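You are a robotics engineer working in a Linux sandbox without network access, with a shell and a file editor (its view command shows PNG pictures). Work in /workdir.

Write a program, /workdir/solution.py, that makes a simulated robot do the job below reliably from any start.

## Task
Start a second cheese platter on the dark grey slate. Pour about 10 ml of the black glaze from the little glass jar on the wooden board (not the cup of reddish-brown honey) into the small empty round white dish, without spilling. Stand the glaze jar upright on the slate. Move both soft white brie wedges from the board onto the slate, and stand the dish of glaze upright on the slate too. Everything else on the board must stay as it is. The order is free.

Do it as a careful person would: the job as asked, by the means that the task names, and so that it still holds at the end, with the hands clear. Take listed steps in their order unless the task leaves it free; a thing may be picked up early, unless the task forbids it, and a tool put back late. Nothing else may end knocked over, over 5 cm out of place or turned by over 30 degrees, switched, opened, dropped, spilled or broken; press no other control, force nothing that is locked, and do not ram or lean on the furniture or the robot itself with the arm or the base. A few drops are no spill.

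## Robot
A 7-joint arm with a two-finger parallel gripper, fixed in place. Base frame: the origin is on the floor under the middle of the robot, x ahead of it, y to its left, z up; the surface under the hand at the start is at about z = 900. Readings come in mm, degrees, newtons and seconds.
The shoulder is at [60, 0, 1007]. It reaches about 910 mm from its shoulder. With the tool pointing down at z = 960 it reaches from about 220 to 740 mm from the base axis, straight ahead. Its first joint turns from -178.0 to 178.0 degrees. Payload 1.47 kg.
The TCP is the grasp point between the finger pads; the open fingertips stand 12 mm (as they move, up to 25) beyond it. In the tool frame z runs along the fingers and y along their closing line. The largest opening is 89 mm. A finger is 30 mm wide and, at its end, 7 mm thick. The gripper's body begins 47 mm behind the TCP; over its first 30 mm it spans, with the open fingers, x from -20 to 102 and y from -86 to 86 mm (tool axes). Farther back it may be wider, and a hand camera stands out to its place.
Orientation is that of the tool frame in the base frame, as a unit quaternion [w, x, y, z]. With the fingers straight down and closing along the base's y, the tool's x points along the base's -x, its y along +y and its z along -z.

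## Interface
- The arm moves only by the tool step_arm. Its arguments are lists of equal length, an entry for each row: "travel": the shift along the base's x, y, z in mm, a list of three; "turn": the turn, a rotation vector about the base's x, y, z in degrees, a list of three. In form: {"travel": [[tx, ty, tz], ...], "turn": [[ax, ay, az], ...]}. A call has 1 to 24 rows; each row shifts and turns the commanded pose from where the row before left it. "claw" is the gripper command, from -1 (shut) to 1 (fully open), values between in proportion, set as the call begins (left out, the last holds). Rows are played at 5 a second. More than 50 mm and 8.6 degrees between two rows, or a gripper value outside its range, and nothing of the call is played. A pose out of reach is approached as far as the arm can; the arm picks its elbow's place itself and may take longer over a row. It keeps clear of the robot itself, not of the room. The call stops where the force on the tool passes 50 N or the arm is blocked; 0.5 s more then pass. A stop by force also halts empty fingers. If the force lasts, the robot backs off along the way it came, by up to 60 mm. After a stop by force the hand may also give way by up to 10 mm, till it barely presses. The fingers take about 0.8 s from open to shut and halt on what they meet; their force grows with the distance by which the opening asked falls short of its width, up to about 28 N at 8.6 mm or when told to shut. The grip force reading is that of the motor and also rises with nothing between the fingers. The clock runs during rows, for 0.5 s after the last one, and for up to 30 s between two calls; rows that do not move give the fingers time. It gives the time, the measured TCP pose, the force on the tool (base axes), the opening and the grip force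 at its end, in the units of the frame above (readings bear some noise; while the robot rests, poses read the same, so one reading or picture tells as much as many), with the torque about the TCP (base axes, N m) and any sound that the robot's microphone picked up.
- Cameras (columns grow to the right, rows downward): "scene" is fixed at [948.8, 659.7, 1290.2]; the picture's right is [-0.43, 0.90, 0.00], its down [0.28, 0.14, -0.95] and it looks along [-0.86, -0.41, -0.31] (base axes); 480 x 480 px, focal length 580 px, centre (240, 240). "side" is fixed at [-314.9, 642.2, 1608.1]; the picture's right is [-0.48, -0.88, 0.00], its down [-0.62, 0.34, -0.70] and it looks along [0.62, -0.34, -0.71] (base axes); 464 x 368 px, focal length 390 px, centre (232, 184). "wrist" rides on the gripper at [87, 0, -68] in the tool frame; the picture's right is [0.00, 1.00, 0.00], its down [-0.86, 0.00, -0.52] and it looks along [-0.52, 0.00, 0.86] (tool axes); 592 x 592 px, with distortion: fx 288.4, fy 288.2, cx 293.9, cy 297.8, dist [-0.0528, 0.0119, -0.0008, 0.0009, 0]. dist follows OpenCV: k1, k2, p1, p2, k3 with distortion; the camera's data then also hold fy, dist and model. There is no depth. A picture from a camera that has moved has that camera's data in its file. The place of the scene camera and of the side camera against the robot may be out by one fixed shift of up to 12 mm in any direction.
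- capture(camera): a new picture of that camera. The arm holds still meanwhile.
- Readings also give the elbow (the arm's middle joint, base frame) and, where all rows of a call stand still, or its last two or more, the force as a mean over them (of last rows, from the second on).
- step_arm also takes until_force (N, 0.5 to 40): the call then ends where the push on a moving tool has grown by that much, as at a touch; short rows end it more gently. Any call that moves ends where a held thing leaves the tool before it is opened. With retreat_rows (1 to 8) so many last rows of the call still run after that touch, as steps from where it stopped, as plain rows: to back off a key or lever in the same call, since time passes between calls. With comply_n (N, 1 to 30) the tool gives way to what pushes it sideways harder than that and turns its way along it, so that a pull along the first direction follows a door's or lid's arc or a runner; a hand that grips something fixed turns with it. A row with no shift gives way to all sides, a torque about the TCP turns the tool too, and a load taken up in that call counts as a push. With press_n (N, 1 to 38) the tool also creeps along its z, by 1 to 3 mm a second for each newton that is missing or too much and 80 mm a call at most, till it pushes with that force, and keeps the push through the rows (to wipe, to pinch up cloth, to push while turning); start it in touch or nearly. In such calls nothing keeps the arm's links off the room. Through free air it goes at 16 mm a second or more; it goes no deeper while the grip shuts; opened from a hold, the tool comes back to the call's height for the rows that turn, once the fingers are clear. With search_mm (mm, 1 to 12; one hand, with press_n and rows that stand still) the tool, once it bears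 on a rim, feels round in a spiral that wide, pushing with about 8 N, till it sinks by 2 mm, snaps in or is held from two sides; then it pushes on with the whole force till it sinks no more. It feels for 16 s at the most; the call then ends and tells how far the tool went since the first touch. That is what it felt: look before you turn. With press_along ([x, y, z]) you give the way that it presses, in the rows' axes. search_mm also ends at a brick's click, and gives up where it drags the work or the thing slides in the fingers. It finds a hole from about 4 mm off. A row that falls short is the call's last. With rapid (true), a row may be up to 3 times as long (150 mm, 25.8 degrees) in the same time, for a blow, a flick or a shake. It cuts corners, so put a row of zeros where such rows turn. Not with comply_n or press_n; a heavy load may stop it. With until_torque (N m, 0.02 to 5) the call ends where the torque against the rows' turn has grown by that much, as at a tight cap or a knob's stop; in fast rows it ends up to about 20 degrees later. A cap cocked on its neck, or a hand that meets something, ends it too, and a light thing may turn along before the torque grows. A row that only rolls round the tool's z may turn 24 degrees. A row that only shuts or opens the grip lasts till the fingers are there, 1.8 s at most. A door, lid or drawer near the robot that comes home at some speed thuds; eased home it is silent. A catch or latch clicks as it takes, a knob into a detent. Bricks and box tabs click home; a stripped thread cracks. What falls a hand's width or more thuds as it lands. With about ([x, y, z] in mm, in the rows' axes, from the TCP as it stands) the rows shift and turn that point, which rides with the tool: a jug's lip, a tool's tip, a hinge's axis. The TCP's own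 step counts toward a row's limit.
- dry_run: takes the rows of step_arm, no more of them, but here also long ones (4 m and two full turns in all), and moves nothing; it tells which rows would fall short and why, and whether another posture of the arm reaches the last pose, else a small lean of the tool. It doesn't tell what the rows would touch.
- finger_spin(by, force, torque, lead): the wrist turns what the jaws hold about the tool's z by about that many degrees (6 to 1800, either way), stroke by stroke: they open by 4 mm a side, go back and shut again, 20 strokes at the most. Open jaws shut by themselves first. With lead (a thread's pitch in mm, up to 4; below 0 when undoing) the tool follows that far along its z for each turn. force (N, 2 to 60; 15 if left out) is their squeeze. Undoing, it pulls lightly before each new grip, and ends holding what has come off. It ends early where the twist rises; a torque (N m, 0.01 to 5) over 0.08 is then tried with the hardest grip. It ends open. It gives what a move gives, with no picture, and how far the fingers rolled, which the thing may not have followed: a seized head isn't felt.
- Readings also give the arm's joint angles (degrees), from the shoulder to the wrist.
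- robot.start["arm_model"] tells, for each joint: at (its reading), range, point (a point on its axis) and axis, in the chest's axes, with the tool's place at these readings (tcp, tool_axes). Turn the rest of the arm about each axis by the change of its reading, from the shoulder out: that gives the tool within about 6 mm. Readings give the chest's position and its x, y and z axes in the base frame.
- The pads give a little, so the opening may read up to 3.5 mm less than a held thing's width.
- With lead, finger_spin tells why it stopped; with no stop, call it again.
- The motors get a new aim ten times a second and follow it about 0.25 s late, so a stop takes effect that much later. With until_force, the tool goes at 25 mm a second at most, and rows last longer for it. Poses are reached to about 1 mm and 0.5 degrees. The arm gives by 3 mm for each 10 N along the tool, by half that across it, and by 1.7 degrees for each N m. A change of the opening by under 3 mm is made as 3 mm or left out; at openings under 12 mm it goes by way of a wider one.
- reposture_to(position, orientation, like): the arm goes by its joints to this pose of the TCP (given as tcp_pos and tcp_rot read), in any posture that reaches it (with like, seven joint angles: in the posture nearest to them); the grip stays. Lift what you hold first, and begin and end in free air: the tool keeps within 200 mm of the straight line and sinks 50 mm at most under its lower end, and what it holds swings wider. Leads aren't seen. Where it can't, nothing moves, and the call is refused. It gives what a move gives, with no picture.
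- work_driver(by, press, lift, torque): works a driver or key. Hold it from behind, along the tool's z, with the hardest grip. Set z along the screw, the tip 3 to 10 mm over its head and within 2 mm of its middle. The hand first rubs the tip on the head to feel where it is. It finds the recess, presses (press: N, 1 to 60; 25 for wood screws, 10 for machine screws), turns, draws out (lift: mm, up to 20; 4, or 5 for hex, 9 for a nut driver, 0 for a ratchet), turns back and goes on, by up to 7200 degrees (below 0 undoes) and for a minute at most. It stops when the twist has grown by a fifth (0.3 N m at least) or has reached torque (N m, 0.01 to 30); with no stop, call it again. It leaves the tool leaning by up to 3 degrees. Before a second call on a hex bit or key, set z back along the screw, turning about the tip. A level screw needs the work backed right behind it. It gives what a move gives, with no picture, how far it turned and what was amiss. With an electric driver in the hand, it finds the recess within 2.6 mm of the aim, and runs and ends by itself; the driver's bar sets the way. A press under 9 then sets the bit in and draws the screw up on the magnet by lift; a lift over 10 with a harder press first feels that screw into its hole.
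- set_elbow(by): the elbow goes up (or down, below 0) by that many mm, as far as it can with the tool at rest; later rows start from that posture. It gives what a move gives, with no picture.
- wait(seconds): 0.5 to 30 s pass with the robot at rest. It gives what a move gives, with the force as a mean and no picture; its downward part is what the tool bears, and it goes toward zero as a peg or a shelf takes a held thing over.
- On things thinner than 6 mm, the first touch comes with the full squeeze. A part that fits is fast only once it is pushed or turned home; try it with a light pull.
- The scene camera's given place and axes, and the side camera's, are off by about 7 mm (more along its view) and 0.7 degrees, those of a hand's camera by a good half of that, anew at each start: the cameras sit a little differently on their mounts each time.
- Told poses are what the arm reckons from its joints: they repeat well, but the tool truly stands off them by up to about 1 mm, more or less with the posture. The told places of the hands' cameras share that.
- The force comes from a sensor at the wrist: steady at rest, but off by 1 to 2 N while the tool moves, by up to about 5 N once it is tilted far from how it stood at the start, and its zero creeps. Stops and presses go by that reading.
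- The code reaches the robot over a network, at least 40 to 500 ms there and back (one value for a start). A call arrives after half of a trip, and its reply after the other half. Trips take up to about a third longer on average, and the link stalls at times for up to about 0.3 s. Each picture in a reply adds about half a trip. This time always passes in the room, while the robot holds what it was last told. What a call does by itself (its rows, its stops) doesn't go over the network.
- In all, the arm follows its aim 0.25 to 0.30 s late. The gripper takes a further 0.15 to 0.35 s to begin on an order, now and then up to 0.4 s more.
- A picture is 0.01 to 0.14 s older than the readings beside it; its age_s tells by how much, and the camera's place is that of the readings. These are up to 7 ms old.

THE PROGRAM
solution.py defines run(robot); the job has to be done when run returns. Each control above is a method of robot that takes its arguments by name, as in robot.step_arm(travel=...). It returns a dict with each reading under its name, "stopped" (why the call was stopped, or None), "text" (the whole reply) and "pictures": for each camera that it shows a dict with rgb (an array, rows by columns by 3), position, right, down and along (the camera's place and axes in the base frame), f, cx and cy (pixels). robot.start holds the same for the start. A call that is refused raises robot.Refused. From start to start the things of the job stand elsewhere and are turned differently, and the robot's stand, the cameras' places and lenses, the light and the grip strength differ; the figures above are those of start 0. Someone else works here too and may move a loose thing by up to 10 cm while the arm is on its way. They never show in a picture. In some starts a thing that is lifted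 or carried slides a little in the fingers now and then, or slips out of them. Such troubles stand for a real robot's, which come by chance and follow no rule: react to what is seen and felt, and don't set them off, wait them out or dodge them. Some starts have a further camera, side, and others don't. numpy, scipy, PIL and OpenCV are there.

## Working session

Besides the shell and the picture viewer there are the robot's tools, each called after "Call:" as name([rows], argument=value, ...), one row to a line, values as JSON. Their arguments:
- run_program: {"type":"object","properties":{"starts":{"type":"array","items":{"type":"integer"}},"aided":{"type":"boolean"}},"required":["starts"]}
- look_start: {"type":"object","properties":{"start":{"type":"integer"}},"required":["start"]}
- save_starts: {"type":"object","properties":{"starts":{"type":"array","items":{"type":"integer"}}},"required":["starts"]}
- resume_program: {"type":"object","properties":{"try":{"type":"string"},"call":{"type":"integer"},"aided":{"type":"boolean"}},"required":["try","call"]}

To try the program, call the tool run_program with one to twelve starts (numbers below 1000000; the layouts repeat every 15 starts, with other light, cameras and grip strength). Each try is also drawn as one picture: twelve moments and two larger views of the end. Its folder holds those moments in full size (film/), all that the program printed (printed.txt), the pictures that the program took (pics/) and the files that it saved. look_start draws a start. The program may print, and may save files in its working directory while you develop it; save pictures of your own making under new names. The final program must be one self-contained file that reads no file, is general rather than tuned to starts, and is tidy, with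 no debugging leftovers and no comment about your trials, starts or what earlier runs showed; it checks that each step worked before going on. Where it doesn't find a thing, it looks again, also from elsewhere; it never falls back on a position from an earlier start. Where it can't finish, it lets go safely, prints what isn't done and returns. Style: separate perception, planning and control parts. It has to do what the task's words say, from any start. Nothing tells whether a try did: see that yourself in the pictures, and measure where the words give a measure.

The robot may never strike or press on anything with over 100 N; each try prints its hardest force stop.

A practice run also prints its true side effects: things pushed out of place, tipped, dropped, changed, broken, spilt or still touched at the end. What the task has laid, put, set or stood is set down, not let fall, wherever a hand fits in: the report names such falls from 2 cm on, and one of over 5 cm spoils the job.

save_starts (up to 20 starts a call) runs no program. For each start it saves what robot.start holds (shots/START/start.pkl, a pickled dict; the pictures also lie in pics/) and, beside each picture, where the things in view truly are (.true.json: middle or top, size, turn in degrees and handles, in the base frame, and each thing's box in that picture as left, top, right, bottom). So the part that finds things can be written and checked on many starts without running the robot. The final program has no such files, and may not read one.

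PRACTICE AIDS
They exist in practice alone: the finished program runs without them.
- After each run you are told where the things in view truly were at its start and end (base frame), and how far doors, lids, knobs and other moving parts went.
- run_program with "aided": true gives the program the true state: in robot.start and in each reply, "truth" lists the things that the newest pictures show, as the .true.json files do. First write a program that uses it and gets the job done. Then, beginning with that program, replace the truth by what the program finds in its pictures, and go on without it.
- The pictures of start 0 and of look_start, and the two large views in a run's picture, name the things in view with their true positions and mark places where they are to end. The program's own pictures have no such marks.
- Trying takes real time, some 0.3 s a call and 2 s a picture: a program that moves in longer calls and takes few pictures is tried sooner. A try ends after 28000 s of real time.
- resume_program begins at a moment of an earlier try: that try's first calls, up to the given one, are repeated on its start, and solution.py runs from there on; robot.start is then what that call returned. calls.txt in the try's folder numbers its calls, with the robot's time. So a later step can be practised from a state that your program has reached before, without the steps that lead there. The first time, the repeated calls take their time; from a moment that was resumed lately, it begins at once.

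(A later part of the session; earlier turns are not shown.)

```bash
cd /workdir && ls && wc -l src/* && cat build.sh && cat src/00_head.py src/10_camera.py src/12_find.py
```

```text
build.sh
dev
pics
runs
shots
solution.py
src
start0
tmp
tr.sh
  129 src/00_head.py
  137 src/10_camera.py
  355 src/12_find.py
  208 src/20_reach.py
  154 src/30_arm.py
  338 src/40_task.py
 1321 total
#!/bin/bash
# usage: build.sh [dev|dump]
cd /workdir; python - "$1" <<'P'
import glob,sys
s='\n\n\n'.join(open(f).read().strip('\n') for f in sorted(glob.glob('src/*.py')))+'\n'
if sys.argv[1] in('dev','dump'): s+=open('dev/hook.py').read().replace('__DUMP__',str(sys.argv[1]=='dump'))
open('solution.py','w').write(s); compile(s,'solution.py','exec')
P
"""Start a second cheese platter on the slate.

The empty dish goes onto the slate first, so that nothing brimming is carried. The glaze is
poured into it there, the jar is stood beside it and the two brie wedges follow.
Lengths are in mm, angles in degrees, forces in N, all in the robot's base frame.
"""
from collections.abc import Callable
from contextlib import suppress
from copy import copy
from dataclasses import dataclass, replace
from functools import cached_property
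from itertools import chain, combinations, product, repeat

import cv2
import numpy as np
from scipy import ndimage
from scipy.optimize import least_squares
from scipy.spatial import distance
from scipy.spatial.transform import Rotation

# ------------------------------------------------------------------ the things and the hand

COUNTER_Z = 900.0
BOARD_Z = COUNTER_Z + 16.0
SLATE_Z = COUNTER_Z + 9.0
FOOD_TOP_Z = BOARD_Z + 50.0
SLATE_HALF = np.array([150.0, 100.0])
DISH_RADIUS, DISH_HEIGHT = 42.5, 29.5
JAR_RADIUS, JAR_LIP_RADIUS, JAR_BORE_RADIUS, JAR_HEIGHT = 21.0, 17.0, 13.7, 39.0
GLAZE_LEVEL, POOL_LEVEL = 35.0, 10.0  # above the foot of the jar and of the dish
WEDGE_HEIGHT = 19.0

SHOULDER = np.array([60.0, 0.0, 1007.0])
FULL_OPENING = 89.0
FINGER_HALF_WIDTH = 15.0
UP = np.array([0.0, 0.0, 1.0])
TCP = np.zeros(3)


class Trouble(Exception):
    """A step did not work; the text says why."""


class OutOfReach(Trouble):
    """The arm fell short of a pose without meeting anything."""


# ------------------------------------------------------------------ geometry

def sin(angle):
    return np.sin(np.radians(angle))


def cos(angle):
    return np.cos(np.radians(angle))


def wrap(angle):
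    return (angle + 180.0) % 360.0 - 180.0


def toward(angle):
    """The level unit vector at this angle from the base's x."""
    return np.array([cos(angle), sin(angle), 0.0])


def angle_of(vector):
    return float(np.degrees(np.arctan2(vector[1], vector[0])))


def bearing(point):
    """The direction in which the shoulder sees a point."""
    return angle_of(point[:2] - SHOULDER[:2])


def apart(a, b):
    """The level distance between two points."""
    return float(np.hypot(a[0] - b[0], a[1] - b[1]))


def at_height(point, z):
    return np.array([point[0], point[1], z])


def turned(rotation_vector):
    return Rotation.from_rotvec(rotation_vector, degrees=True).as_matrix()


def turn_between(before, after):
    return Rotation.from_matrix(after @ before.T).as_rotvec(degrees=True)


def finger_length(opening):
    """How far the fingertips stand beyond the TCP; they swing on 55 mm links."""
    return np.sqrt(55.0 ** 2 - (35.5 - (FULL_OPENING - opening) / 2) ** 2) - 30.0


@dataclass(frozen=True)
class Pose:
    """A pose of the tool. The camera's side of the hand faces `heading`; from straight down,
    the fingers swing toward the heading by `lean` and then about it by `roll`."""
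    pos: np.ndarray
    heading: float
    lean: float
    roll: float = 0.0

    @cached_property
    def rot(self):
        ahead = toward(self.heading)
        across = np.cross(ahead, UP)
        down = np.column_stack([ahead, across, -UP])
        return turned(ahead * self.roll) @ turned(across * self.lean) @ down

    def point(self, local):
        return self.pos + np.asarray(local) @ self.rot.T

    def local(self, point):
        return (point - self.pos) @ self.rot

    def moved(self, shift):
        return replace(self, pos=self.pos + shift)


def pose_with(local, point, heading, lean, roll=0.0):
    """The pose in which the tool's point `local` lies at `point`."""
    pose = Pose(np.asarray(point, float), heading, lean, roll)
    return pose.moved(-pose.rot @ local)


# ------------------------------------------------------------------ perception: cameras

@dataclass
class Plan:
    """A picture redrawn as a map of one level plane; rows run along x and columns along y."""
    rgb: np.ndarray
    seen: np.ndarray
    corner: np.ndarray
    step: float

    def points(self, rows, columns):
        return self.corner + self.step * np.stack([rows, columns, np.zeros_like(rows)], -1)

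    def sample(self, layer, points):
        """The values of `layer`, an array of the map's shape, at these points."""
        cells = (np.asarray(points)[..., :2] - self.corner[:2]) / self.step
        return ndimage.map_coordinates(layer.astype(np.float32), np.moveaxis(cells, -1, 0), order=1)

    @property
    def grid(self):
        return self.points(*np.indices(self.seen.shape))

    @property
    def grey(self):
        return self.rgb.mean(axis=2)

    @property
    def saturation(self):
        return np.ptp(self.rgb, axis=2) / (self.rgb.max(axis=2) + 0.05)


class View:
    """One picture and its camera. Colours are scaled so that the bare counter reads about 1."""

    def __init__(self, picture, hand=None):
        self.raw = np.ascontiguousarray(picture["rgb"], np.uint8)
        self.matrix = np.array([[picture["f"], 0, picture["cx"]],
                                [0, picture.get("fy", picture["f"]), picture["cy"]], [0, 0, 1]], float)
        self.distortion = np.array(picture.get("dist", np.zeros(5)), float)
        self.told = (np.array(picture["position"], float),
                     Rotation.from_matrix(np.column_stack([picture[axis] for axis in ("right", "down", "along")])).as_matrix())
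        self.correct(np.zeros(6))
        self.clear = np.ones(self.raw.shape[:2], np.uint8)
        if hand is not None:
            self._hide_hand(*hand)
        self.rgb = self.raw.astype(np.float32) / self._white()

    def correct(self, error):
        """Apply the camera's mounting error: a shift and a turn in its own axes."""
        pos, rot = self.told
        self.pos, self.rot = pos + rot @ error[:3], rot @ turned(error[3:])

    def _hide_hand(self, pos, rot, opening):
        inner, tip = opening / 2 - 4.0, finger_length(opening) + 4.0
        finger = [(x, y, z) for x in (-19.0, 19.0) for y, z in
                  ((inner, tip), (inner + 18.0, tip), (inner + 28.0, -22.0), (inner, -25.0))]
        link = [(x, y, z) for x in (-21.0, 21.0) for y, z in
                ((inner, -20.0), (inner + 30.0, -18.0), (85.0, -50.0), (22.0, -47.0))]
        body = [(x, y, z) for y in (-90.0, -45.0, 0.0, 45.0, 90.0) for x, z in ((38.0, -44.0), (25.0, -75.0))]
        for part in (finger, link, body):
            for mirror in (1.0, -1.0):
                pixels = self.pixels(pos + (np.array(part) * [1.0, mirror, 1.0]) @ rot.T)
                cv2.fillConvexPoly(self.clear, cv2.convexHull(pixels.astype(np.int32)), 0)

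    def _white(self):
        colours = self.raw[self.clear > 0][::7].astype(np.float32)
        top = colours.max(axis=1)
        plain = colours[np.ptp(colours, axis=1) < 0.22 * top]
        return np.median(plain[plain.mean(axis=1) >= 0.6 * np.percentile(plain.mean(axis=1), 97)], axis=0)

    def pixels(self, points):
        local = (np.asarray(points, float) - self.pos) @ self.rot
        depth = np.maximum(local[..., 2], 1.0)
        x, y = np.clip(local[..., 0] / depth, -2, 2), np.clip(local[..., 1] / depth, -2, 2)
        k1, k2, p1, p2, k3 = self.distortion
        r = x * x + y * y
        gain = 1 + r * (k1 + r * (k2 + r * k3))
        bent = np.stack([x * gain + 2 * p1 * x * y + p2 * (r + 2 * x * x),
                         y * gain + 2 * p2 * x * y + p1 * (r + 2 * y * y)], -1)
        return bent * self.matrix.diagonal()[:2] + self.matrix[:2, 2]

    def rays(self, pixels):
        """Unit rays through these pixels, in the camera's own axes."""
        flat = cv2.undistortPointsIter(np.asarray(pixels, float).reshape(-1, 1, 2), self.matrix, self.distortion,
                                       None, None, (cv2.TERM_CRITERIA_COUNT, 20, 0.0)).reshape(-1, 2)
        rays = np.column_stack([flat, np.ones(len(flat))])
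        return rays / np.linalg.norm(rays, axis=1, keepdims=True)

    def colours(self, points):
        """The colours at a two-dimensional array of points, and which of them are in sight."""
        pixels = self.pixels(points).astype(np.float32)
        return (cv2.remap(self.rgb, pixels, None, cv2.INTER_LINEAR),
                cv2.remap(self.clear, pixels, None, cv2.INTER_NEAREST) > 0)

    def plan(self, centre, half, step):
        """The map of a square about `centre`, at its height."""
        cells = 2 * int(half / step) + 1
        corner = centre - step * (cells // 2) * np.array([1.0, 1.0, 0.0])
        plan = Plan(None, np.empty((cells, cells), bool), corner, step)
        plan.rgb, plan.seen = self.colours(plan.grid)
        return plan


def meet_rays(a, rays_a, b, rays_b):
    """Where pairs of rays from two views come closest, and by how many pixels they miss."""
    da, db, base = rays_a @ a.rot.T, rays_b @ b.rot.T, b.pos - a.pos
    c = np.sum(da * db, axis=1)
    reach = (da @ base - c * (db @ base)) / (1 - c * c + 1e-9)
    normal = np.cross(da, db)
    gap = normal @ base / (np.linalg.norm(normal, axis=1) + 1e-9)
    return a.pos + da * reach[:, None], gap / np.maximum(reach, 1.0) * a.matrix[0, 0]


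def mounting_error(views):
    """The error in the hand camera's mounting that makes these views of one scene agree."""
    sift = cv2.SIFT_create(contrastThreshold=0.015, enable_precise_upscale=True)
    found = [sift.detectAndCompute(cv2.cvtColor(view.raw, cv2.COLOR_RGB2GRAY), view.clear) for view in views]
    marks = [(view, view.rays([spot.pt for spot in spots]), looks)
             for view, (spots, looks) in zip(views, found) if len(spots) > 10]
    pairs = []
    for (a, rays_a, looks_a), (b, rays_b, looks_b) in combinations(marks, 2):
        matches = np.array([(best.queryIdx, best.trainIdx) for best, second in cv2.BFMatcher().knnMatch(looks_a, looks_b, k=2)
                            if best.distance < 0.75 * second.distance], int).reshape(-1, 2)
        rays_a, rays_b = rays_a[matches[:, 0]], rays_b[matches[:, 1]]
        points, miss = meet_rays(a, rays_a, b, rays_b)
        sound = (np.abs(miss) < 15.0) & (np.abs(points[:, 2] - COUNTER_Z - 25.0) < 55.0)
        if sound.sum() > 8:
            pairs.append((a, rays_a[sound], b, rays_b[sound]))

    def misfit(error):
        for view in views:
            view.correct(error)
        return np.concatenate([meet_rays(*pair)[1] for pair in pairs] + [error[:3] / 4.0, error[3:] / 0.4])

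    error = least_squares(misfit, np.zeros(6), loss="cauchy", f_scale=0.7).x
    misfit(error)
    return error
# ------------------------------------------------------------------ perception: things

SPOKES = np.array([toward(angle) for angle in range(0, 360, 5)])


@dataclass(frozen=True)
class Thing:
    """A thing where it stands: the middle of its foot, its outline there, and its height."""
    foot: np.ndarray
    outline: np.ndarray
    height: float

    def covers(self, point):
        return cv2.pointPolygonTest(self.outline[:, :2].astype(np.float32), (float(point[0]), float(point[1])), False) > 0

    def shift_to(self, other):
        """How far the outline has moved, at the most."""
        return float(distance.cdist(self.outline[:, :2], other.outline[:, :2]).min(axis=1).max())


def round_thing(middle, ground, radius, height):
    foot = at_height(middle, ground)
    return Thing(foot, foot + radius * SPOKES, height)


def ramp(value, zero, one):
    return np.clip((value - zero) / (one - zero), 0.0, 1.0)


def offsets(half, step):
    """The x and y of the cells of a square kernel."""
    return np.meshgrid(*[step * np.arange(-int(half / step), int(half / step) + 1)] * 2, indexing="ij")


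def spread(layer, kernel):
    return cv2.filter2D(layer.astype(np.float32), -1, kernel.astype(np.float32), borderType=cv2.BORDER_CONSTANT)


def mean_in(layer, region):
    return spread(layer, region / region.sum())


def ring(inner, outer, step):
    radius = np.hypot(*offsets(outer, step))
    return (radius >= inner) & (radius <= outer)


def peaks(plan, score, least, spacing):
    """The points of the map at which `score` peaks above `least`, best first."""
    highest = ndimage.maximum_filter(score, size=int(2 * spacing / plan.step) + 1)
    rows, columns = np.nonzero((score == highest) & (score > least))
    order = np.argsort(-score[rows, columns])
    return plan.points(rows[order], columns[order])


def blend(plans, layers):
    """The mean of each map's layer over the maps that show a cell."""
    return sum(layer * plan.seen for plan, layer in zip(plans, layers)) / np.maximum(sum(plan.seen * 1.0 for plan in plans), 1.0)


def fit_edge(view, points, normals, levers, span):
    """Seek, along the normals, the edge at which the picture brightens, and explain its offsets
    by the columns of `levers`. Gives their weights and the share of the outline that agrees."""
    ways = np.linspace(-span, span, 33)
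    rgb, seen = view.colours(points[:, None] + normals[:, None] * ways[:, None])
    slope = ndimage.gaussian_filter1d(rgb.mean(axis=2), 2.0, axis=1, order=1)
    sharp = seen.all(axis=1) & (slope.max(axis=1) > 0.004)
    if sharp.sum() < 12:
        return np.zeros(levers.shape[1]), 0.0
    found = ways[slope.argmax(axis=1)][sharp]
    fit = least_squares(lambda weights: levers[sharp] @ weights - found, np.zeros(levers.shape[1]),
                        loss="cauchy", f_scale=span / 8)
    return fit.x, float(np.sum(np.abs(fit.fun) < span / 4)) / len(points)


def fit_circle(view, centre, radius, brighter):
    """Centre a level circle on an edge that is `brighter` outside (1) or inside (-1)."""
    levers = np.column_stack([brighter * SPOKES[:, :2], np.full(len(SPOKES), brighter)])
    for span in (5.0, 3.0):
        (dx, dy, growth), agreement = fit_edge(view, centre + radius * SPOKES, brighter * SPOKES, levers, span)
        centre = centre + [dx, dy, 0.0]
    return centre, agreement * (abs(growth) < 2.0)


def woodenness(plan):
    red, green, blue = np.moveaxis(plan.rgb + 0.02, -1, 0)
    return (green / red > 0.45) & (green / red < 0.85) & (blue / red > 0.25) & (blue <= green + 0.03) & (red < 1.05)


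def wood_map(views, centre, half, step):
    plans = [view.plan(centre, half, step) for view in views]
    return plans[0], blend(plans, [woodenness(plan) & (plan.saturation > 0.33) for plan in plans])


def find_board(views):
    """The middle of the wood within the arm's reach, or None."""
    plan, wood = wood_map(views, at_height(SHOULDER, BOARD_Z), 900.0, 10.0)
    return next(iter(peaks(plan, mean_in(wood, ring(0.0, 200.0, 10.0)), 0.05, 300.0)), None)


def outline_board(views, middle):
    """The rectangle round the wood about `middle`."""
    plan, wood = wood_map(views, middle, 420.0, 3.0)
    parts, _ = ndimage.label(ndimage.binary_closing(ndimage.binary_opening(wood > 0.5, iterations=2), iterations=6))
    cells = np.argwhere(parts == 1 + np.bincount(parts.ravel(), minlength=2)[1:].argmax())
    corners = plan.points(*cv2.boxPoints(cv2.minAreaRect(cells.astype(np.float32))).T)
    return Thing(at_height(middle, COUNTER_Z), corners, BOARD_Z - COUNTER_Z)


@dataclass(frozen=True)
class Slate:
    centre: np.ndarray
    yaw: float

    @property
    def axes(self):
        return np.array([toward(self.yaw), toward(self.yaw + 90.0)])

    def point(self, local):
        return self.centre + np.asarray(local) @ self.axes

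    @property
    def corners(self):
        return self.point(SLATE_HALF * [(1, 1), (1, -1), (-1, -1), (-1, 1)])

    def local(self, points):
        return (points - self.centre) @ self.axes.T

    def margin(self, points):
        """How far inside the slate's edge these points lie."""
        return np.min(SLATE_HALF - np.abs(self.local(points)), axis=-1)


def find_slate(views):
    """The dark grey rectangle of the slate's size, or None."""
    step = 5.0
    plans = [view.plan(at_height(SHOULDER, SLATE_Z), 800.0, step) for view in views]
    slaty = blend(plans, [2 * ramp(plan.grey, 0.13, 0.2) * ramp(plan.grey, 0.8, 0.65)
                          * ramp(plan.rgb[..., 2] - plan.rgb[..., 0], -0.02, 0.01) - 1 for plan in plans])
    x, y = offsets(220.0, step)
    best = 0.0, None
    for yaw in np.arange(0.0, 180.0, 4.0):
        margin = np.minimum(SLATE_HALF[0] - np.abs(x * cos(yaw) + y * sin(yaw)), SLATE_HALF[1] - np.abs(y * cos(yaw) - x * sin(yaw)))
        inside, around = margin > 0, (margin < 0) & (margin > -25.0)
        score = spread(slaty, inside / inside.sum() - around / around.sum())
        if score.max() > best[0]:
            best = score.max(), Slate(plans[0].points(*np.unravel_index(score.argmax(), score.shape)), yaw)
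    if best[0] < 0.9:
        return None
    slate, agreement = max((fit_slate(view, best[1]) for view in views), key=lambda fit: fit[1])
    return slate if agreement > 0.45 else None


def fit_slate(view, slate):
    along = np.linspace(-0.9, 0.9, 19)
    sides = [(sign * np.eye(2)[axis], share * np.eye(2)[1 - axis]) for axis in (0, 1) for sign in (1, -1) for share in along]
    for span in (16.0, 8.0):
        points = slate.point([(out + sideways) * SLATE_HALF for out, sideways in sides])
        normals = np.array([out for out, _ in sides]) @ slate.axes
        levers = np.column_stack([normals[:, :2], np.radians(np.cross(points - slate.centre, normals)[:, 2])])
        (dx, dy, turn), agreement = fit_edge(view, points, normals, levers, span)
        slate = Slate(slate.centre + [dx, dy, 0.0], slate.yaw + turn)
    return slate, agreement


def edge_field(plan):
    """The map's edges as complex numbers of about unit size, the same for either side being brighter."""
    along_x, along_y = np.gradient(ndimage.gaussian_filter(plan.grey, 0.7))
    edge = (along_x + 1j * along_y) ** 2
    return edge * ndimage.binary_erosion(plan.seen, iterations=3) / (np.abs(edge) + (0.006 * plan.step) ** 2)


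def roundness(plan, radius):
    """How well the map's edges run along a circle of this radius about each cell."""
    edge = edge_field(plan)
    x, y = offsets(radius + 2.5, plan.step)
    band = np.abs(np.hypot(x, y) - radius) <= 2.5
    kernel = band * np.exp(2j * np.arctan2(y, x)) / band.sum()
    return spread(edge.real, kernel.real) + spread(edge.imag, kernel.imag)


def find_dishes(view, near, within):
    """Round white dishes with no food in them that stand at the height of `near`, best first."""
    plan = view.plan(near + DISH_HEIGHT * UP, within + 50.0, 2.0 if within > 150.0 else 1.0)
    white = ramp(plan.grey, 0.3, 0.45) * ramp(plan.saturation, 0.22, 0.14) * plan.seen
    wall = ring(33.0, 40.0, plan.step)
    food = mean_in((plan.saturation > 0.35) & plan.seen, ring(0.0, 36.0, plan.step))
    score = roundness(plan, DISH_RADIUS - 0.5) * (mean_in(white, wall) > 0.8 * mean_in(plan.seen, wall)) * (food < 0.15)
    fits = [fit_circle(view, guess, DISH_RADIUS, -1) for guess in peaks(plan, score, 0.25, 40.0)]
    return [round_thing(rim, near[2], DISH_RADIUS, DISH_HEIGHT) for rim, agreement in fits
            if agreement > 0.4 and apart(rim, near) < within]


def follow_dish(view, dish):
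    """The dish measured anew, even where the jar hides half of it; None where it has gone."""
    rim, agreement = fit_circle(view, dish.foot + DISH_HEIGHT * UP, DISH_RADIUS, -1)
    return round_thing(rim, dish.foot[2], DISH_RADIUS, DISH_HEIGHT) if agreement > 0.3 and apart(rim, dish.foot) < 6.0 else None


def pool_radius(view, dish):
    """The radius of the pool of glaze in the dish, by its outer edge since glare may cover half of it."""
    middle, radii = dish.foot + POOL_LEVEL * UP, np.arange(0.0, 37.0, 0.25)
    points = middle + SPOKES[:, None] * radii[:, None]
    at_rim = points + (view.pos - points) * (DISH_HEIGHT - POOL_LEVEL) / (view.pos[2] - middle[2])
    inside = np.linalg.norm((at_rim - middle)[..., :2], axis=2) < DISH_RADIUS - 3.0
    grey = view.colours(points)[0].mean(axis=2)
    grey /= np.percentile(grey[inside & (radii > 28.0)], 90)
    dark = inside & (grey < 0.36)
    area = np.sum(dark * radii * (radii < 21.0)) * 0.25 * 2 * np.pi / len(SPOKES)
    outermost = np.max(dark * radii, axis=1, keepdims=True)
    slope = ndimage.gaussian_filter1d(np.log(grey + 0.1), 2.5, axis=1, order=1) * inside * (np.abs(radii - outermost) < 2.0)
    edged = (slope.max(axis=1) > 0.03) & dark.any(axis=1)
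    if area < 400.0 or edged.sum() < 20:
        return float(np.sqrt(area / np.pi))
    edges = SPOKES[edged, :2] * radii[slope.argmax(axis=1)[edged], None]
    fit = least_squares(lambda circle: np.linalg.norm(edges - circle[:2], axis=1) - circle[2],
                        [0.0, 0.0, np.median(np.hypot(*edges.T))], loss="cauchy", f_scale=0.8)
    return float(fit.x[2])


def find_jars(view, near, within):
    """The glass jar with black contents, if it stands at the height of `near`, as a list."""
    plan = view.plan(near + GLAZE_LEVEL * UP, within + 30.0, 1.0)
    disc, glass = ring(0.0, 11.0, plan.step), ring(14.0, 17.5, plan.step)
    black = mean_in(ramp(plan.grey, 0.5, 0.35) * ramp(plan.rgb[..., 0] - plan.rgb[..., 2], 0.07, 0.03) * plan.seen, disc)
    colourless = mean_in(ramp(np.ptp(plan.rgb, axis=2), 0.17, 0.1) * plan.seen, glass)
    contrast = 1 - mean_in(plan.grey, disc) / (mean_in(plan.grey, glass) + 0.01)
    around = mean_in(plan.grey, ring(24.0, 30.0, plan.step))
    score = black ** 2 * colourless * ramp(contrast, 0.05, 0.35) * ramp(around, 0.18, 0.26) * roundness(plan, JAR_BORE_RADIUS)
    fits = [fit_circle(view, guess, JAR_BORE_RADIUS, 1) for guess in peaks(plan, score, 0.42, 20.0)]
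    return [round_thing(middle, near[2], JAR_RADIUS, JAR_HEIGHT) for middle, agreement in fits
            if agreement > 0.4 and apart(middle, near) < within][:1]


@dataclass(frozen=True)
class Wedge(Thing):
    """Its `corners` are those of the triangle round it, the tip first."""
    corners: np.ndarray


def wedge_from(points, ground):
    """The wedge that these points of a top face make, or None where the shape is another."""
    hull = cv2.convexHull(points[:, :2].astype(np.float32))
    area, corners = cv2.minEnclosingTriangle(hull)
    corners = np.array([at_height(corner, ground) for corner in corners[:, 0]])
    facing = np.linalg.norm(np.roll(corners, 1, axis=0) - np.roll(corners, 2, axis=0), axis=1)
    if not (cv2.contourArea(hull) > 0.85 * area and 25.0 < facing.min() < 55.0 and 55.0 < np.median(facing) and facing.max() < 100.0):
        return None
    rim = np.array([at_height(point, ground) for point in hull[:, 0]])
    outline = np.vstack([np.linspace(a, b, int(apart(a, b)) + 1, endpoint=False) for a, b in zip(rim, np.roll(rim, -1, axis=0))])
    return Wedge(at_height(points.mean(axis=0), ground), outline, WEDGE_HEIGHT, corners[np.argsort(facing)])


def find_wedges(view, near, within):
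    """Wedges with a white top that lie at the height of `near`, nearest first."""
    plan = view.plan(near + WEDGE_HEIGHT * UP, within + 50.0, 1.0 if within > 150.0 else 0.5)
    red, _, blue = np.moveaxis(ndimage.gaussian_filter(plan.rgb, (0.7, 0.7, 0)), -1, 0)
    whole, grid = ndimage.binary_erosion(plan.seen, iterations=3), plan.grid
    wedges = []
    for level in (0.85, 1.0, 1.1, 1.2, 0.7):
        white = ndimage.binary_closing((blue > level) & (blue > 0.93 * red) & plan.seen, iterations=2)
        cores, count = ndimage.label(ndimage.distance_transform_edt(white, plan.step) > 3.5)
        for core in 1 + np.nonzero(np.abs(np.bincount(cores.ravel())[1:] * plan.step ** 2 - 900.0) < 550.0)[0]:
            top = white & (ndimage.distance_transform_edt(cores != core, plan.step) < 5.5)
            wedge = wedge_from(grid[top], near[2]) if whole[top].all() else None
            if wedge and all(apart(wedge.foot, other.foot) > 15.0 for other in wedges):
                wedges.append(wedge)
    return sorted((wedge for wedge in wedges if apart(wedge.foot, near) < within), key=lambda wedge: apart(wedge.foot, near))


def slide_of(thing, gripped, later):
    """The shift of a held thing in the fingers, from the picture that was taken as it was gripped
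    to a later one. It is found by matching the edge of its top, and given as if it still stood there."""
    later = copy(later)
    later.pos, later.rot = gripped.pos, gripped.rot
    top, step, leeway = thing.foot + thing.height * UP, 0.5, 14.0
    half = np.ceil(np.linalg.norm(thing.outline - thing.foot, axis=1).max()) + 3.0

    def layers(edge):
        return np.dstack([edge.real, edge.imag]).astype(np.float32)

    plan = gripped.plan(top, half, step)
    from_outline = distance_from(plan, thing.outline)
    rim = (from_outline < 2.0) & (ndimage.distance_transform_edt(from_outline == 0.0, step) < 9.0)
    pattern = layers(edge_field(plan) * rim)
    drops = np.arange(-6.0, 37.0, 2.0)
    match = np.array([cv2.matchTemplate(layers(edge_field(later.plan(top - drop * UP, half + leeway, step))), pattern, cv2.TM_CCORR)
                      for drop in drops])
    drop, row, column = np.unravel_index(match.argmax(), match.shape)
    return np.array([row * step - leeway, column * step - leeway, -drops[drop]])


# ------------------------------------------------------------------ perception: surroundings

def distance_from(plan, points):
    """For each cell of the map, its distance from the hull of these points; 0 inside."""
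    outside = np.ones(plan.seen.shape, np.uint8)
    cells = np.round((points[:, 1::-1] - plan.corner[1::-1]) / plan.step).astype(np.int32)
    cv2.fillConvexPoly(outside, cv2.convexHull(cells), 0)
    return ndimage.distance_transform_edt(outside, plan.step) if not outside.all() else np.full(outside.shape, np.inf)


def bare_counter(plan):
    return (plan.saturation < 0.22) & (plan.grey > 0.45)


def bare_board(plan):
    """Wood of the board's own hue, which nuts and yellow cheese are not."""
    wood = woodenness(plan) & plan.seen
    if not wood.any():
        return wood
    red, green, blue = np.moveaxis(ndimage.gaussian_filter(plan.rgb, (1 / plan.step, 1 / plan.step, 0)), -1, 0)
    hue = (green - blue) / (np.abs(red - blue) + 0.02)
    return wood & (np.abs(hue - np.median(hue[wood])) < 0.15) & (plan.grey > 0.4 * np.median(plan.grey[wood]))


def ground_at(point, board, slate):
    return SLATE_Z if slate.margin(point) > 0 else BOARD_Z if board.covers(point) else COUNTER_Z


def room_around(view, thing):
    """A function that tells how far points lie from the thing's neighbours, seen from above it."""
    plan = view.plan(thing.foot + 10.0 * UP, 110.0, 1.0)
    if thing.foot[2] == BOARD_Z:
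        free = bare_board(plan)
    else:
        free = bare_counter(plan) if thing.foot[2] == COUNTER_Z else plan.grey < 0.7
    taken = ndimage.binary_opening(plan.seen & ~free & (distance_from(plan, thing.outline) > 5.0), iterations=2)
    taken[0, 0] = True
    room = ndimage.distance_transform_edt(~taken) - ndimage.distance_transform_edt(taken)
    return lambda points: plan.sample(room, points)


def terrain(views, board, slate, placed, lifted):
    """A function that gives the height of what lies under points between the lifted thing and the
    slate. Later views count over earlier ones; ground that is not seen to be bare counts as high."""
    middle, half, step = (lifted.foot + slate.centre) / 2, apart(lifted.foot, slate.centre) / 2 + 300.0, 2.5
    plans = [[view.plan(at_height(middle, z), half, step) for z in (COUNTER_Z, BOARD_Z)] for view in views]
    plan = plans[0][0]
    from_board, from_slate = distance_from(plan, board.outline), distance_from(plan, slate.corners)
    mid_board = ndimage.distance_transform_edt(from_board == 0.0, step) > 12.0
    edges = (from_board < 18.0) & ~mid_board | (from_slate < 14.0)
    taken = np.ones(plan.seen.shape, bool)
    for view, (low, high) in zip(views, plans):
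        steep = np.linalg.norm((plan.grid - view.pos)[..., :2], axis=2) < 1.2 * (view.pos[2] - COUNTER_Z)
        bare = np.where(mid_board, bare_board(high), bare_counter(low)) | edges
        taken = np.where(low.seen & high.seen & steep, ~bare, taken)
    taken &= distance_from(plan, lifted.outline) > 3.0 + 0.2 * lifted.height
    off_counter = distance_from(plan, np.vstack([board.outline, slate.corners, lifted.outline])) > 40.0
    height = np.select([ndimage.binary_opening(taken, iterations=2) | off_counter, from_board < 8.0, from_slate < 4.0],
                       [FOOD_TOP_Z, BOARD_Z, SLATE_Z], COUNTER_Z)
    for thing in placed:
        height[distance_from(plan, thing.outline) < 2.0] = thing.foot[2] + thing.height
    height = ndimage.maximum_filter(height, size=3)
    return lambda points: FOOD_TOP_Z + plan.sample(height - FOOD_TOP_Z, points)
```

```bash
cd /workdir && cat src/20_reach.py src/30_arm.py
```

```text
# ------------------------------------------------------------------ planning

SWINGS = (0.0, -20.0, 20.0, -40.0, 40.0, -60.0, 60.0, -80.0, 80.0)
JAR_LEAN = 40.0
CARRY_CLEARANCE = 13.0


def reach_margin(pose):
    """By how much the wrist stays inside the shell in which the arm moves easily."""
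    fingers = pose.rot[:, 2]
    wrist = pose.pos - 247.0 * fingers - SHOULDER
    forearm = toward(angle_of(wrist))
    offset = forearm - fingers * (forearm @ fingers)
    wrist = wrist - 76.0 * offset / np.linalg.norm(offset)
    stretch = np.linalg.norm(wrist)
    outward = wrist @ toward(bearing(pose.pos))
    return min(630.0 - stretch, stretch - 270.0, outward - 110.0)


def strain(*poses):
    """A cost for poses that are hard to reach or that turn the hand far from the arm's line."""
    return max(2.0 * max(0.0, -reach_margin(pose)) + 0.08 * abs(wrap(pose.heading - bearing(pose.pos))) for pose in poses)


def ranked(options):
    """The choices of (cost, choice) pairs, cheapest first."""
    return [choice for _, choice in sorted(options, key=lambda option: option[0])]


def above(pose, z):
    """The pose lifted to at least `z`, and drawn in or out as far as the arm's reach asks."""
    lifted = pose.moved(max(0.0, z - pose.pos[2]) * UP)
    line = toward(bearing(pose.pos))
    return ranked((strain(lifted.moved(shift * line)) + 0.2 * abs(shift), lifted.moved(shift * line)) for shift in range(-100, 101, 20))[0]


def viewing_poses(camera, eye):
    """Poses with the hand camera at `eye`; the first looks down as straight as the arm's reach allows."""
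    poses = [pose_with(camera, eye, bearing(eye) + swing, lean) for swing in SWINGS for lean in (10.0, 20.0, 30.0, 40.0)]
    return ranked((strain(pose) + 0.25 * abs(pose.lean - 30.0), pose) for pose in poses)


def overview_eye(direction, radius=420.0):
    return at_height(SHOULDER, COUNTER_Z + 430.0) + radius * toward(direction)


def calibration_poses(camera, board):
    """Views of the board from several sides and slants."""
    line = bearing(board)
    return [min((pose_with(camera, board - back * toward(line) + height * UP, line + swing, lean) for back in range(least, 400, 20)), key=strain)
            for swing, lean, least, height in ((55.0, 20.0, 100, 275.0), (-55.0, 20.0, 100, 275.0),
                                               (0.0, 50.0, 170, 265.0), (0.0, 25.0, 60, 225.0))]


def search_eyes(near):
    """Places to look from for a thing that was last seen at `near`."""
    line = bearing(near)
    close = at_height(SHOULDER, COUNTER_Z + 300.0) + np.clip(apart(near, SHOULDER) - 40.0, 380.0, 620.0) * toward(line)
    return [close] + [overview_eye(line + swing, radius) for radius in (520.0, 400.0) for swing in (0.0, -25.0, 25.0)]


@dataclass(frozen=True)
class Grasp:
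    """Where the hand takes a thing, its opening on the way there and the width it should find."""
    pose: Pose
    opening: float
    width: float

    @property
    def fingers(self):
        """Points on the lower part of both open fingers, in the tool's axes."""
        inner, tip = self.opening / 2, finger_length(self.opening)
        return np.array([(x, side * y, z) for x in (-15.0, -5.0, 5.0, 15.0) for side in (-1, 1)
                         for y, z in ((inner, tip), (inner + 7.0, tip), (inner + 13.0, tip - 18.0))])


def fingertips_at(point, width, heading, lean, roll=0.0):
    return pose_with(np.array([0.0, 0.0, finger_length(width)]), point, heading, lean, roll)


def dish_grasps(dish):
    """Pinches of the dish's wall, with the fingers slanted like it."""
    for swing, side, lean in product(SWINGS, (-1, 1), (15.0, 25.0)):
        heading = bearing(dish.foot) + swing
        wall = dish.foot + side * 38.5 * toward(heading - 90.0) + 20.0 * UP
        yield 0.3 * (lean - 15.0), Grasp(fingertips_at(wall, 6.0, heading, lean, side * 14.0), 26.0, 6.0)


def jar_grasps(jar):
    """Holds from behind and above, which leave the mouth free for pouring."""
    for swing in range(-60, 61, 10):
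        heading = bearing(jar.foot) + swing
        tips = jar.foot + 7.7 * toward(heading) + 12.5 * UP
        yield 0.0, Grasp(fingertips_at(tips, 2 * JAR_RADIUS, heading, JAR_LEAN), 2 * JAR_RADIUS + 16.0, 2 * JAR_RADIUS)


def wedge_grasps(wedge):
    """One pad flat on a cut face and the other on the corner across from it."""
    tip = wedge.corners[0]
    for rear, other in (wedge.corners[1:], wedge.corners[:0:-1]):
        along = toward(angle_of(tip - rear))
        across = np.cross(UP, along)
        across *= np.sign((other - rear) @ across)
        forward, inward = (wedge.outline - rear) @ along, (wedge.outline - rear) @ across
        width = float(np.ptp(inward))
        corner = forward[inward > inward.max() - 0.5].mean()
        flat_from = forward[inward < inward.min() + 1.5].min()
        for shift, flip, lean in product((-6.0, -3.0, 0.0, 3.0, 6.0), (0.0, 180.0), (0.0, 15.0, 25.0)):
            heading = bearing(rear) + wrap(angle_of(along) + flip - bearing(rear))
            low = 2.5 + FINGER_HALF_WIDTH * sin(lean)
            middle = rear + (corner + shift) * along + (inward.min() + width / 2) * across
            tips = middle + low * UP + (WEDGE_HEIGHT - low) / 2 * np.tan(np.radians(lean)) * toward(heading)
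            cost = 0.6 * width + 0.3 * abs(shift - 3.0) + 0.1 * abs(lean - 15.0) + 2.0 * max(0.0, 6.0 - corner + flat_from)
            yield cost, Grasp(fingertips_at(tips, width, heading, lean), width + 13.0, width)


def grasp_options(grasps, room):
    """(cost, grasp) pairs that count the room for the fingers and the arm's reach."""
    return [(cost + strain(grasp.pose) - 2.5 * min(room(grasp.pose.point(grasp.fingers)).min(), 8.0), grasp)
            for cost, grasp in grasps]


def grasp_effort(grasps, room):
    return min(cost for cost, _ in grasp_options(grasps, room))


@dataclass(frozen=True)
class Hold:
    """A thing in the hand, by where it stood when it was taken."""
    thing: Thing
    grasp: Grasp

    def local(self, points):
        return self.grasp.pose.local(points)

    def standing(self, spot, heading):
        """The pose in which the thing stands upright at `spot`."""
        return pose_with(self.local(self.thing.foot), spot, heading, self.grasp.pose.lean, self.grasp.pose.roll)

    @property
    def underside(self):
        """Points under the thing, the shut fingers and the gripper's body, in the tool's axes."""
        foot, outline = self.thing.foot, self.thing.outline
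        rim = outline[np.linspace(0, len(outline), 40, endpoint=False).astype(int)]
        links = [(x, side * (self.grasp.width / 2 + 30.0), -18.0) for x in (-20.0, 0.0, 20.0) for side in (-1, 1)]
        body = [(x, y, -47.0) for x in (-20.0, 20.0, 60.0, 102.0) for y in np.linspace(-86.0, 86.0, 7)]
        return np.vstack([self.local(np.vstack([rim, (rim[::4] + foot) / 2])),
                          replace(self.grasp, opening=self.grasp.width).fingers, links, body])

    def thing_at(self, pose):
        return Thing(pose.point(self.local(self.thing.foot)), pose.point(self.local(self.thing.outline)), self.thing.height)


def set_down_poses(hold, slate, placed):
    """Poses that stand the held thing well inside the slate and clear of what is on it, best first."""
    taken = np.vstack([thing.outline[::3, :2] for thing in placed] + [[np.inf, np.inf]])
    options = []
    for u, v, swing in product(range(-105, 106, 15), range(-60, 61, 15), SWINGS):
        spot = slate.point((u, v))
        pose = hold.standing(spot, bearing(spot) + swing)
        outline = hold.thing_at(pose).outline[::3]
        gap = distance.cdist(np.vstack([outline, pose.point(hold.grasp.fingers)])[:, :2], taken).min()
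        margin = slate.margin(outline).min()
        if gap > 8.0 and margin > 12.0 and not any(thing.covers(spot) for thing in placed):
            options.append((strain(pose) - min(gap, 25.0) - min(margin, 25.0) - 0.04 * np.hypot(u, v), pose))
    return ranked(options)


def low_route(hold, start, end, heights):
    """The way from over `start` to over `end` on which the held thing stays lowest, so that it
    has least far to fall: a curve round what stands high, a little above all that it crosses."""
    a, b = hold.thing_at(start).foot, hold.thing_at(end).foot
    share = np.linspace(0.0, 1.0, 81)
    turn = (end.heading - start.heading) * (3 * share ** 2 - 2 * share ** 3)
    underside = hold.standing(np.zeros(3), start.heading).point(hold.underside)
    underside = underside @ turned(np.outer(turn, UP)).transpose(0, 2, 1)
    bezier = np.column_stack([(1 - share) ** 3, 3 * share * (1 - share) ** 2, 3 * share ** 2 * (1 - share), share ** 3])
    handle = min(200.0, 0.7 * apart(a, b))
    handles = [np.zeros(3)] + [handle * toward(angle) for angle in range(0, 360, 30)]
    options = []
    for out, back in product(handles, handles):
        line = bezier @ [a, a + out, b + back, b]
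        length = np.cumsum(np.linalg.norm(np.diff(line[:, :2], axis=0, prepend=line[:1, :2]), axis=1))
        least = (heights(line[:, None] + underside) - underside[..., 2]).max(axis=1) + CARRY_CLEARANCE
        ramps = least - np.maximum(np.abs(length[:, None] - length) - 6.0, 0.0)
        line[:, 2] = ramps.max(axis=1)
        reach = np.linalg.norm((line - SHOULDER)[:, :2], axis=1)
        awkward = max(0.0, min(300.0, reach[0], reach[-1]) - reach.min(), reach.max() - max(650.0, reach[0], reach[-1]))
        options.append((np.sum((line[1:, 2] - COUNTER_Z) * np.diff(length)) + 100.0 * awkward, line))
    return [hold.standing(spot, start.heading + swing) for spot, swing in zip(ranked(options)[0], turn)]


def lip_of(hold):
    """The point of the held jar's lip over which it pours, in the tool's axes."""
    return hold.local(hold.thing.foot + JAR_HEIGHT * UP + JAR_LIP_RADIUS * toward(hold.grasp.pose.heading))


def pour_pose(hold, dish, heading, tilt):
    """The jar tipped by `tilt`, its lip over the dish's middle and its foot just above the rim."""
    height = DISH_HEIGHT + 12.0 + JAR_HEIGHT * cos(tilt) + 5.0 * sin(tilt)
    return pose_with(lip_of(hold), dish.foot + 4.0 * toward(heading) + height * UP, heading, JAR_LEAN - tilt)


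def pour_headings(hold, dish):
    headings = [bearing(dish.foot) + swing for swing in SWINGS]
    return ranked((strain(*(pour_pose(hold, dish, heading, tilt) for tilt in (0.0, 40.0, 80.0))), heading) for heading in headings)


# ------------------------------------------------------------------ control

class Arm:
    """Moves the tool along smooth paths and keeps the latest readings."""
    ROWS_PER_SECOND = 5
    ROWS_PER_CALL = 22
    CLEAR_Z = BOARD_Z + 100.0  # the fingers pass over the food
    FREE_Z = BOARD_Z + 150.0  # also on a way that sags
    GENTLE_SQUEEZE = 4.7

    def __init__(self, robot):
        self.robot = robot
        self.reading = robot.start
        self.pose = None
        self._aim_at_reading()

    @property
    def opening(self):
        return self.reading["gripper_width"]

    @property
    def squeeze(self):
        return self.reading["grasp_force"]

    def measured(self):
        w, x, y, z = self.reading["tcp_rot"]
        return np.array(self.reading["tcp_pos"], float), Rotation.from_quat([x, y, z, w]).as_matrix()

    def _aim_at_reading(self):
        self.aim = self.measured()

    def _repose(self, pose):
        """Go by the joints to `pose`, with the elbow up and the wrist in the middle of its range;
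        tells whether the arm found a way."""
        x, y, z, w = Rotation.from_matrix(pose.rot).as_quat().tolist()
        try:
            self.reading = self.robot.reposture_to(position=pose.pos.tolist(), orientation=[w, x, y, z],
                                                   like=[bearing(pose.pos), -20, 0, 115, 0, 60, 0])
        except self.robot.Refused:
            return False
        self.pose = pose
        self._aim_at_reading()
        return True

    def rise(self, z=CLEAR_Z):
        if self.pose is not None and self.pose.pos[2] < z - 1.0:
            self.go(replace(self.pose, pos=at_height(self.pose.pos, z)))

    def travel(self, target):
        """Take the empty hand to `target`, over everything on the counter."""
        self.rise()
        if self.pose is None or apart(self.pose.pos, target.pos) > 120.0 or abs(self.pose.heading - target.heading) > 45.0:
            if self.pose is not None and self.pose.pos[2] < self.FREE_Z - 1.0:
                self.go(above(self.pose, self.FREE_Z))
            over = above(target, self.FREE_Z)
            midway = Pose(overview_eye(bearing(target.pos)) - 150.0 * UP, bearing(target.pos), 20.0)
            if not self._repose(over):
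                if not self._repose(midway) and self.pose is None:
                    raise Trouble("the arm found no way from its first posture")
                self.go(over)
        self.go(target)

    def _rows(self, poses):
        pos, rot = self.aim
        travel, turn = [], []
        for pose in poses:
            travel.append((pose.pos - pos).tolist())
            turn.append(turn_between(rot, pose.rot).tolist())
            pos, rot = pose.pos, pose.rot
        return {"travel": travel, "turn": turn}

    def _play(self, poses, **options):
        """Play a row for each pose; tells whether the call ran to its end."""
        self.reading = self.robot.step_arm(**self._rows(poses), **options)
        pos, rot = self.measured()
        self.pose = poses[-1]
        self.aim = self.pose.pos, self.pose.rot
        if self.reading["stopped"] is None and np.linalg.norm(pos - self.pose.pos) < 8.0:
            return True
        nearest = min(poses, key=lambda pose: np.linalg.norm(pose.pos - pos)
                      + 3.0 * np.linalg.norm(turn_between(rot, pose.rot)))
        self.pose = replace(nearest, pos=pos)
        self._aim_at_reading()
        return False

    def can_follow(self, poses):
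        return "would fall short" not in self.robot.dry_run(**self._rows(poses))

    def go(self, target, speed=220.0, spin=38.0, about=TCP):
        self.follow([between(self.pose, target, share, about) for share in np.linspace(0, 1, 17)[1:]], speed, spin)

    def follow(self, path, speed, spin):
        """Ease along the poses of `path`, at no more than `speed` and `spin` a second."""
        path = [self.pose] + path
        times = np.cumsum([0.0] + [max(np.linalg.norm(b.pos - a.pos) / speed, np.linalg.norm(turn_between(a.rot, b.rot)) / spin)
                                   for a, b in zip(path, path[1:])])
        if times[-1] < 0.002:
            return
        rows = int(np.ceil(times[-1] * self.ROWS_PER_SECOND * np.pi / 2))
        legs = -(-rows // self.ROWS_PER_CALL)
        rows = -(-rows // legs)
        eased = (1 - np.cos(np.pi * np.arange(1, rows + 1) / rows)) / 2
        for leg in range(legs):
            marks = np.interp((leg + eased) / legs * times[-1], times, np.arange(len(path)))
            poses = [between(path[int(mark)], path[int(np.ceil(mark))], mark % 1) for mark in marks]
            if not self._play(poses + poses[-1:]):
                if self.reading["stopped"] is None:
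                    raise OutOfReach("the arm does not reach that far")
                raise Trouble(f"the arm {self.reading['stopped']}")

    def feel(self, target, force, speed):
        """Creep straight to `target`; tells whether a touch of `force` ended the way early."""
        start = self.pose
        rows = max(1, int(np.ceil(np.linalg.norm(target.pos - start.pos) / speed * self.ROWS_PER_SECOND)))
        poses = [between(start, target, row / rows) for row in range(1, rows + 1)]
        return not all(self._play(poses[first:first + self.ROWS_PER_CALL], until_force=force)
                       for first in range(0, rows, self.ROWS_PER_CALL))

    def grip(self, opening):
        """Set the opening, and give the fingers time to settle."""
        claw = float(np.clip(2 * opening / FULL_OPENING - 1, -1, 1))
        self.reading = self.robot.step_arm(travel=[[0, 0, 0]] * 2, turn=[[0, 0, 0]] * 2, claw=claw)
        self.rest(0.6)

    def pinch_gently(self, width):
        """Shut on a soft thing step by step, till the squeeze holds it but leaves no dent."""
        least_change, newtons_per_mm = 3.2, 1.2
        opening = width + 1.0
        self.grip(opening)
        for _ in range(8):
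            missing = self.GENTLE_SQUEEZE - self.squeeze
            if abs(missing) < 1.0:
                break
            opening -= min(missing / newtons_per_mm, least_change)
            if missing / newtons_per_mm < least_change:
                self.grip(opening + 2 * least_change)
            self.grip(opening)

    def rest(self, seconds):
        self.reading = self.robot.wait(seconds=seconds)


def between(start, end, share, about=TCP):
    """The pose part way from `start` to `end`; the tool's point `about` swings round the shoulder."""
    def mix(a, b):
        return a + (b - a) * share

    a, b = start.point(about), end.point(about)
    point = mix(a, b)
    if apart(a, b) > 200.0:
        point = at_height(SHOULDER, point[2]) + mix(apart(a, SHOULDER), apart(b, SHOULDER)) * toward(mix(bearing(a), bearing(b)))
    return pose_with(about, point, mix(start.heading, end.heading), mix(start.lean, end.lean), mix(start.roll, end.roll))
```

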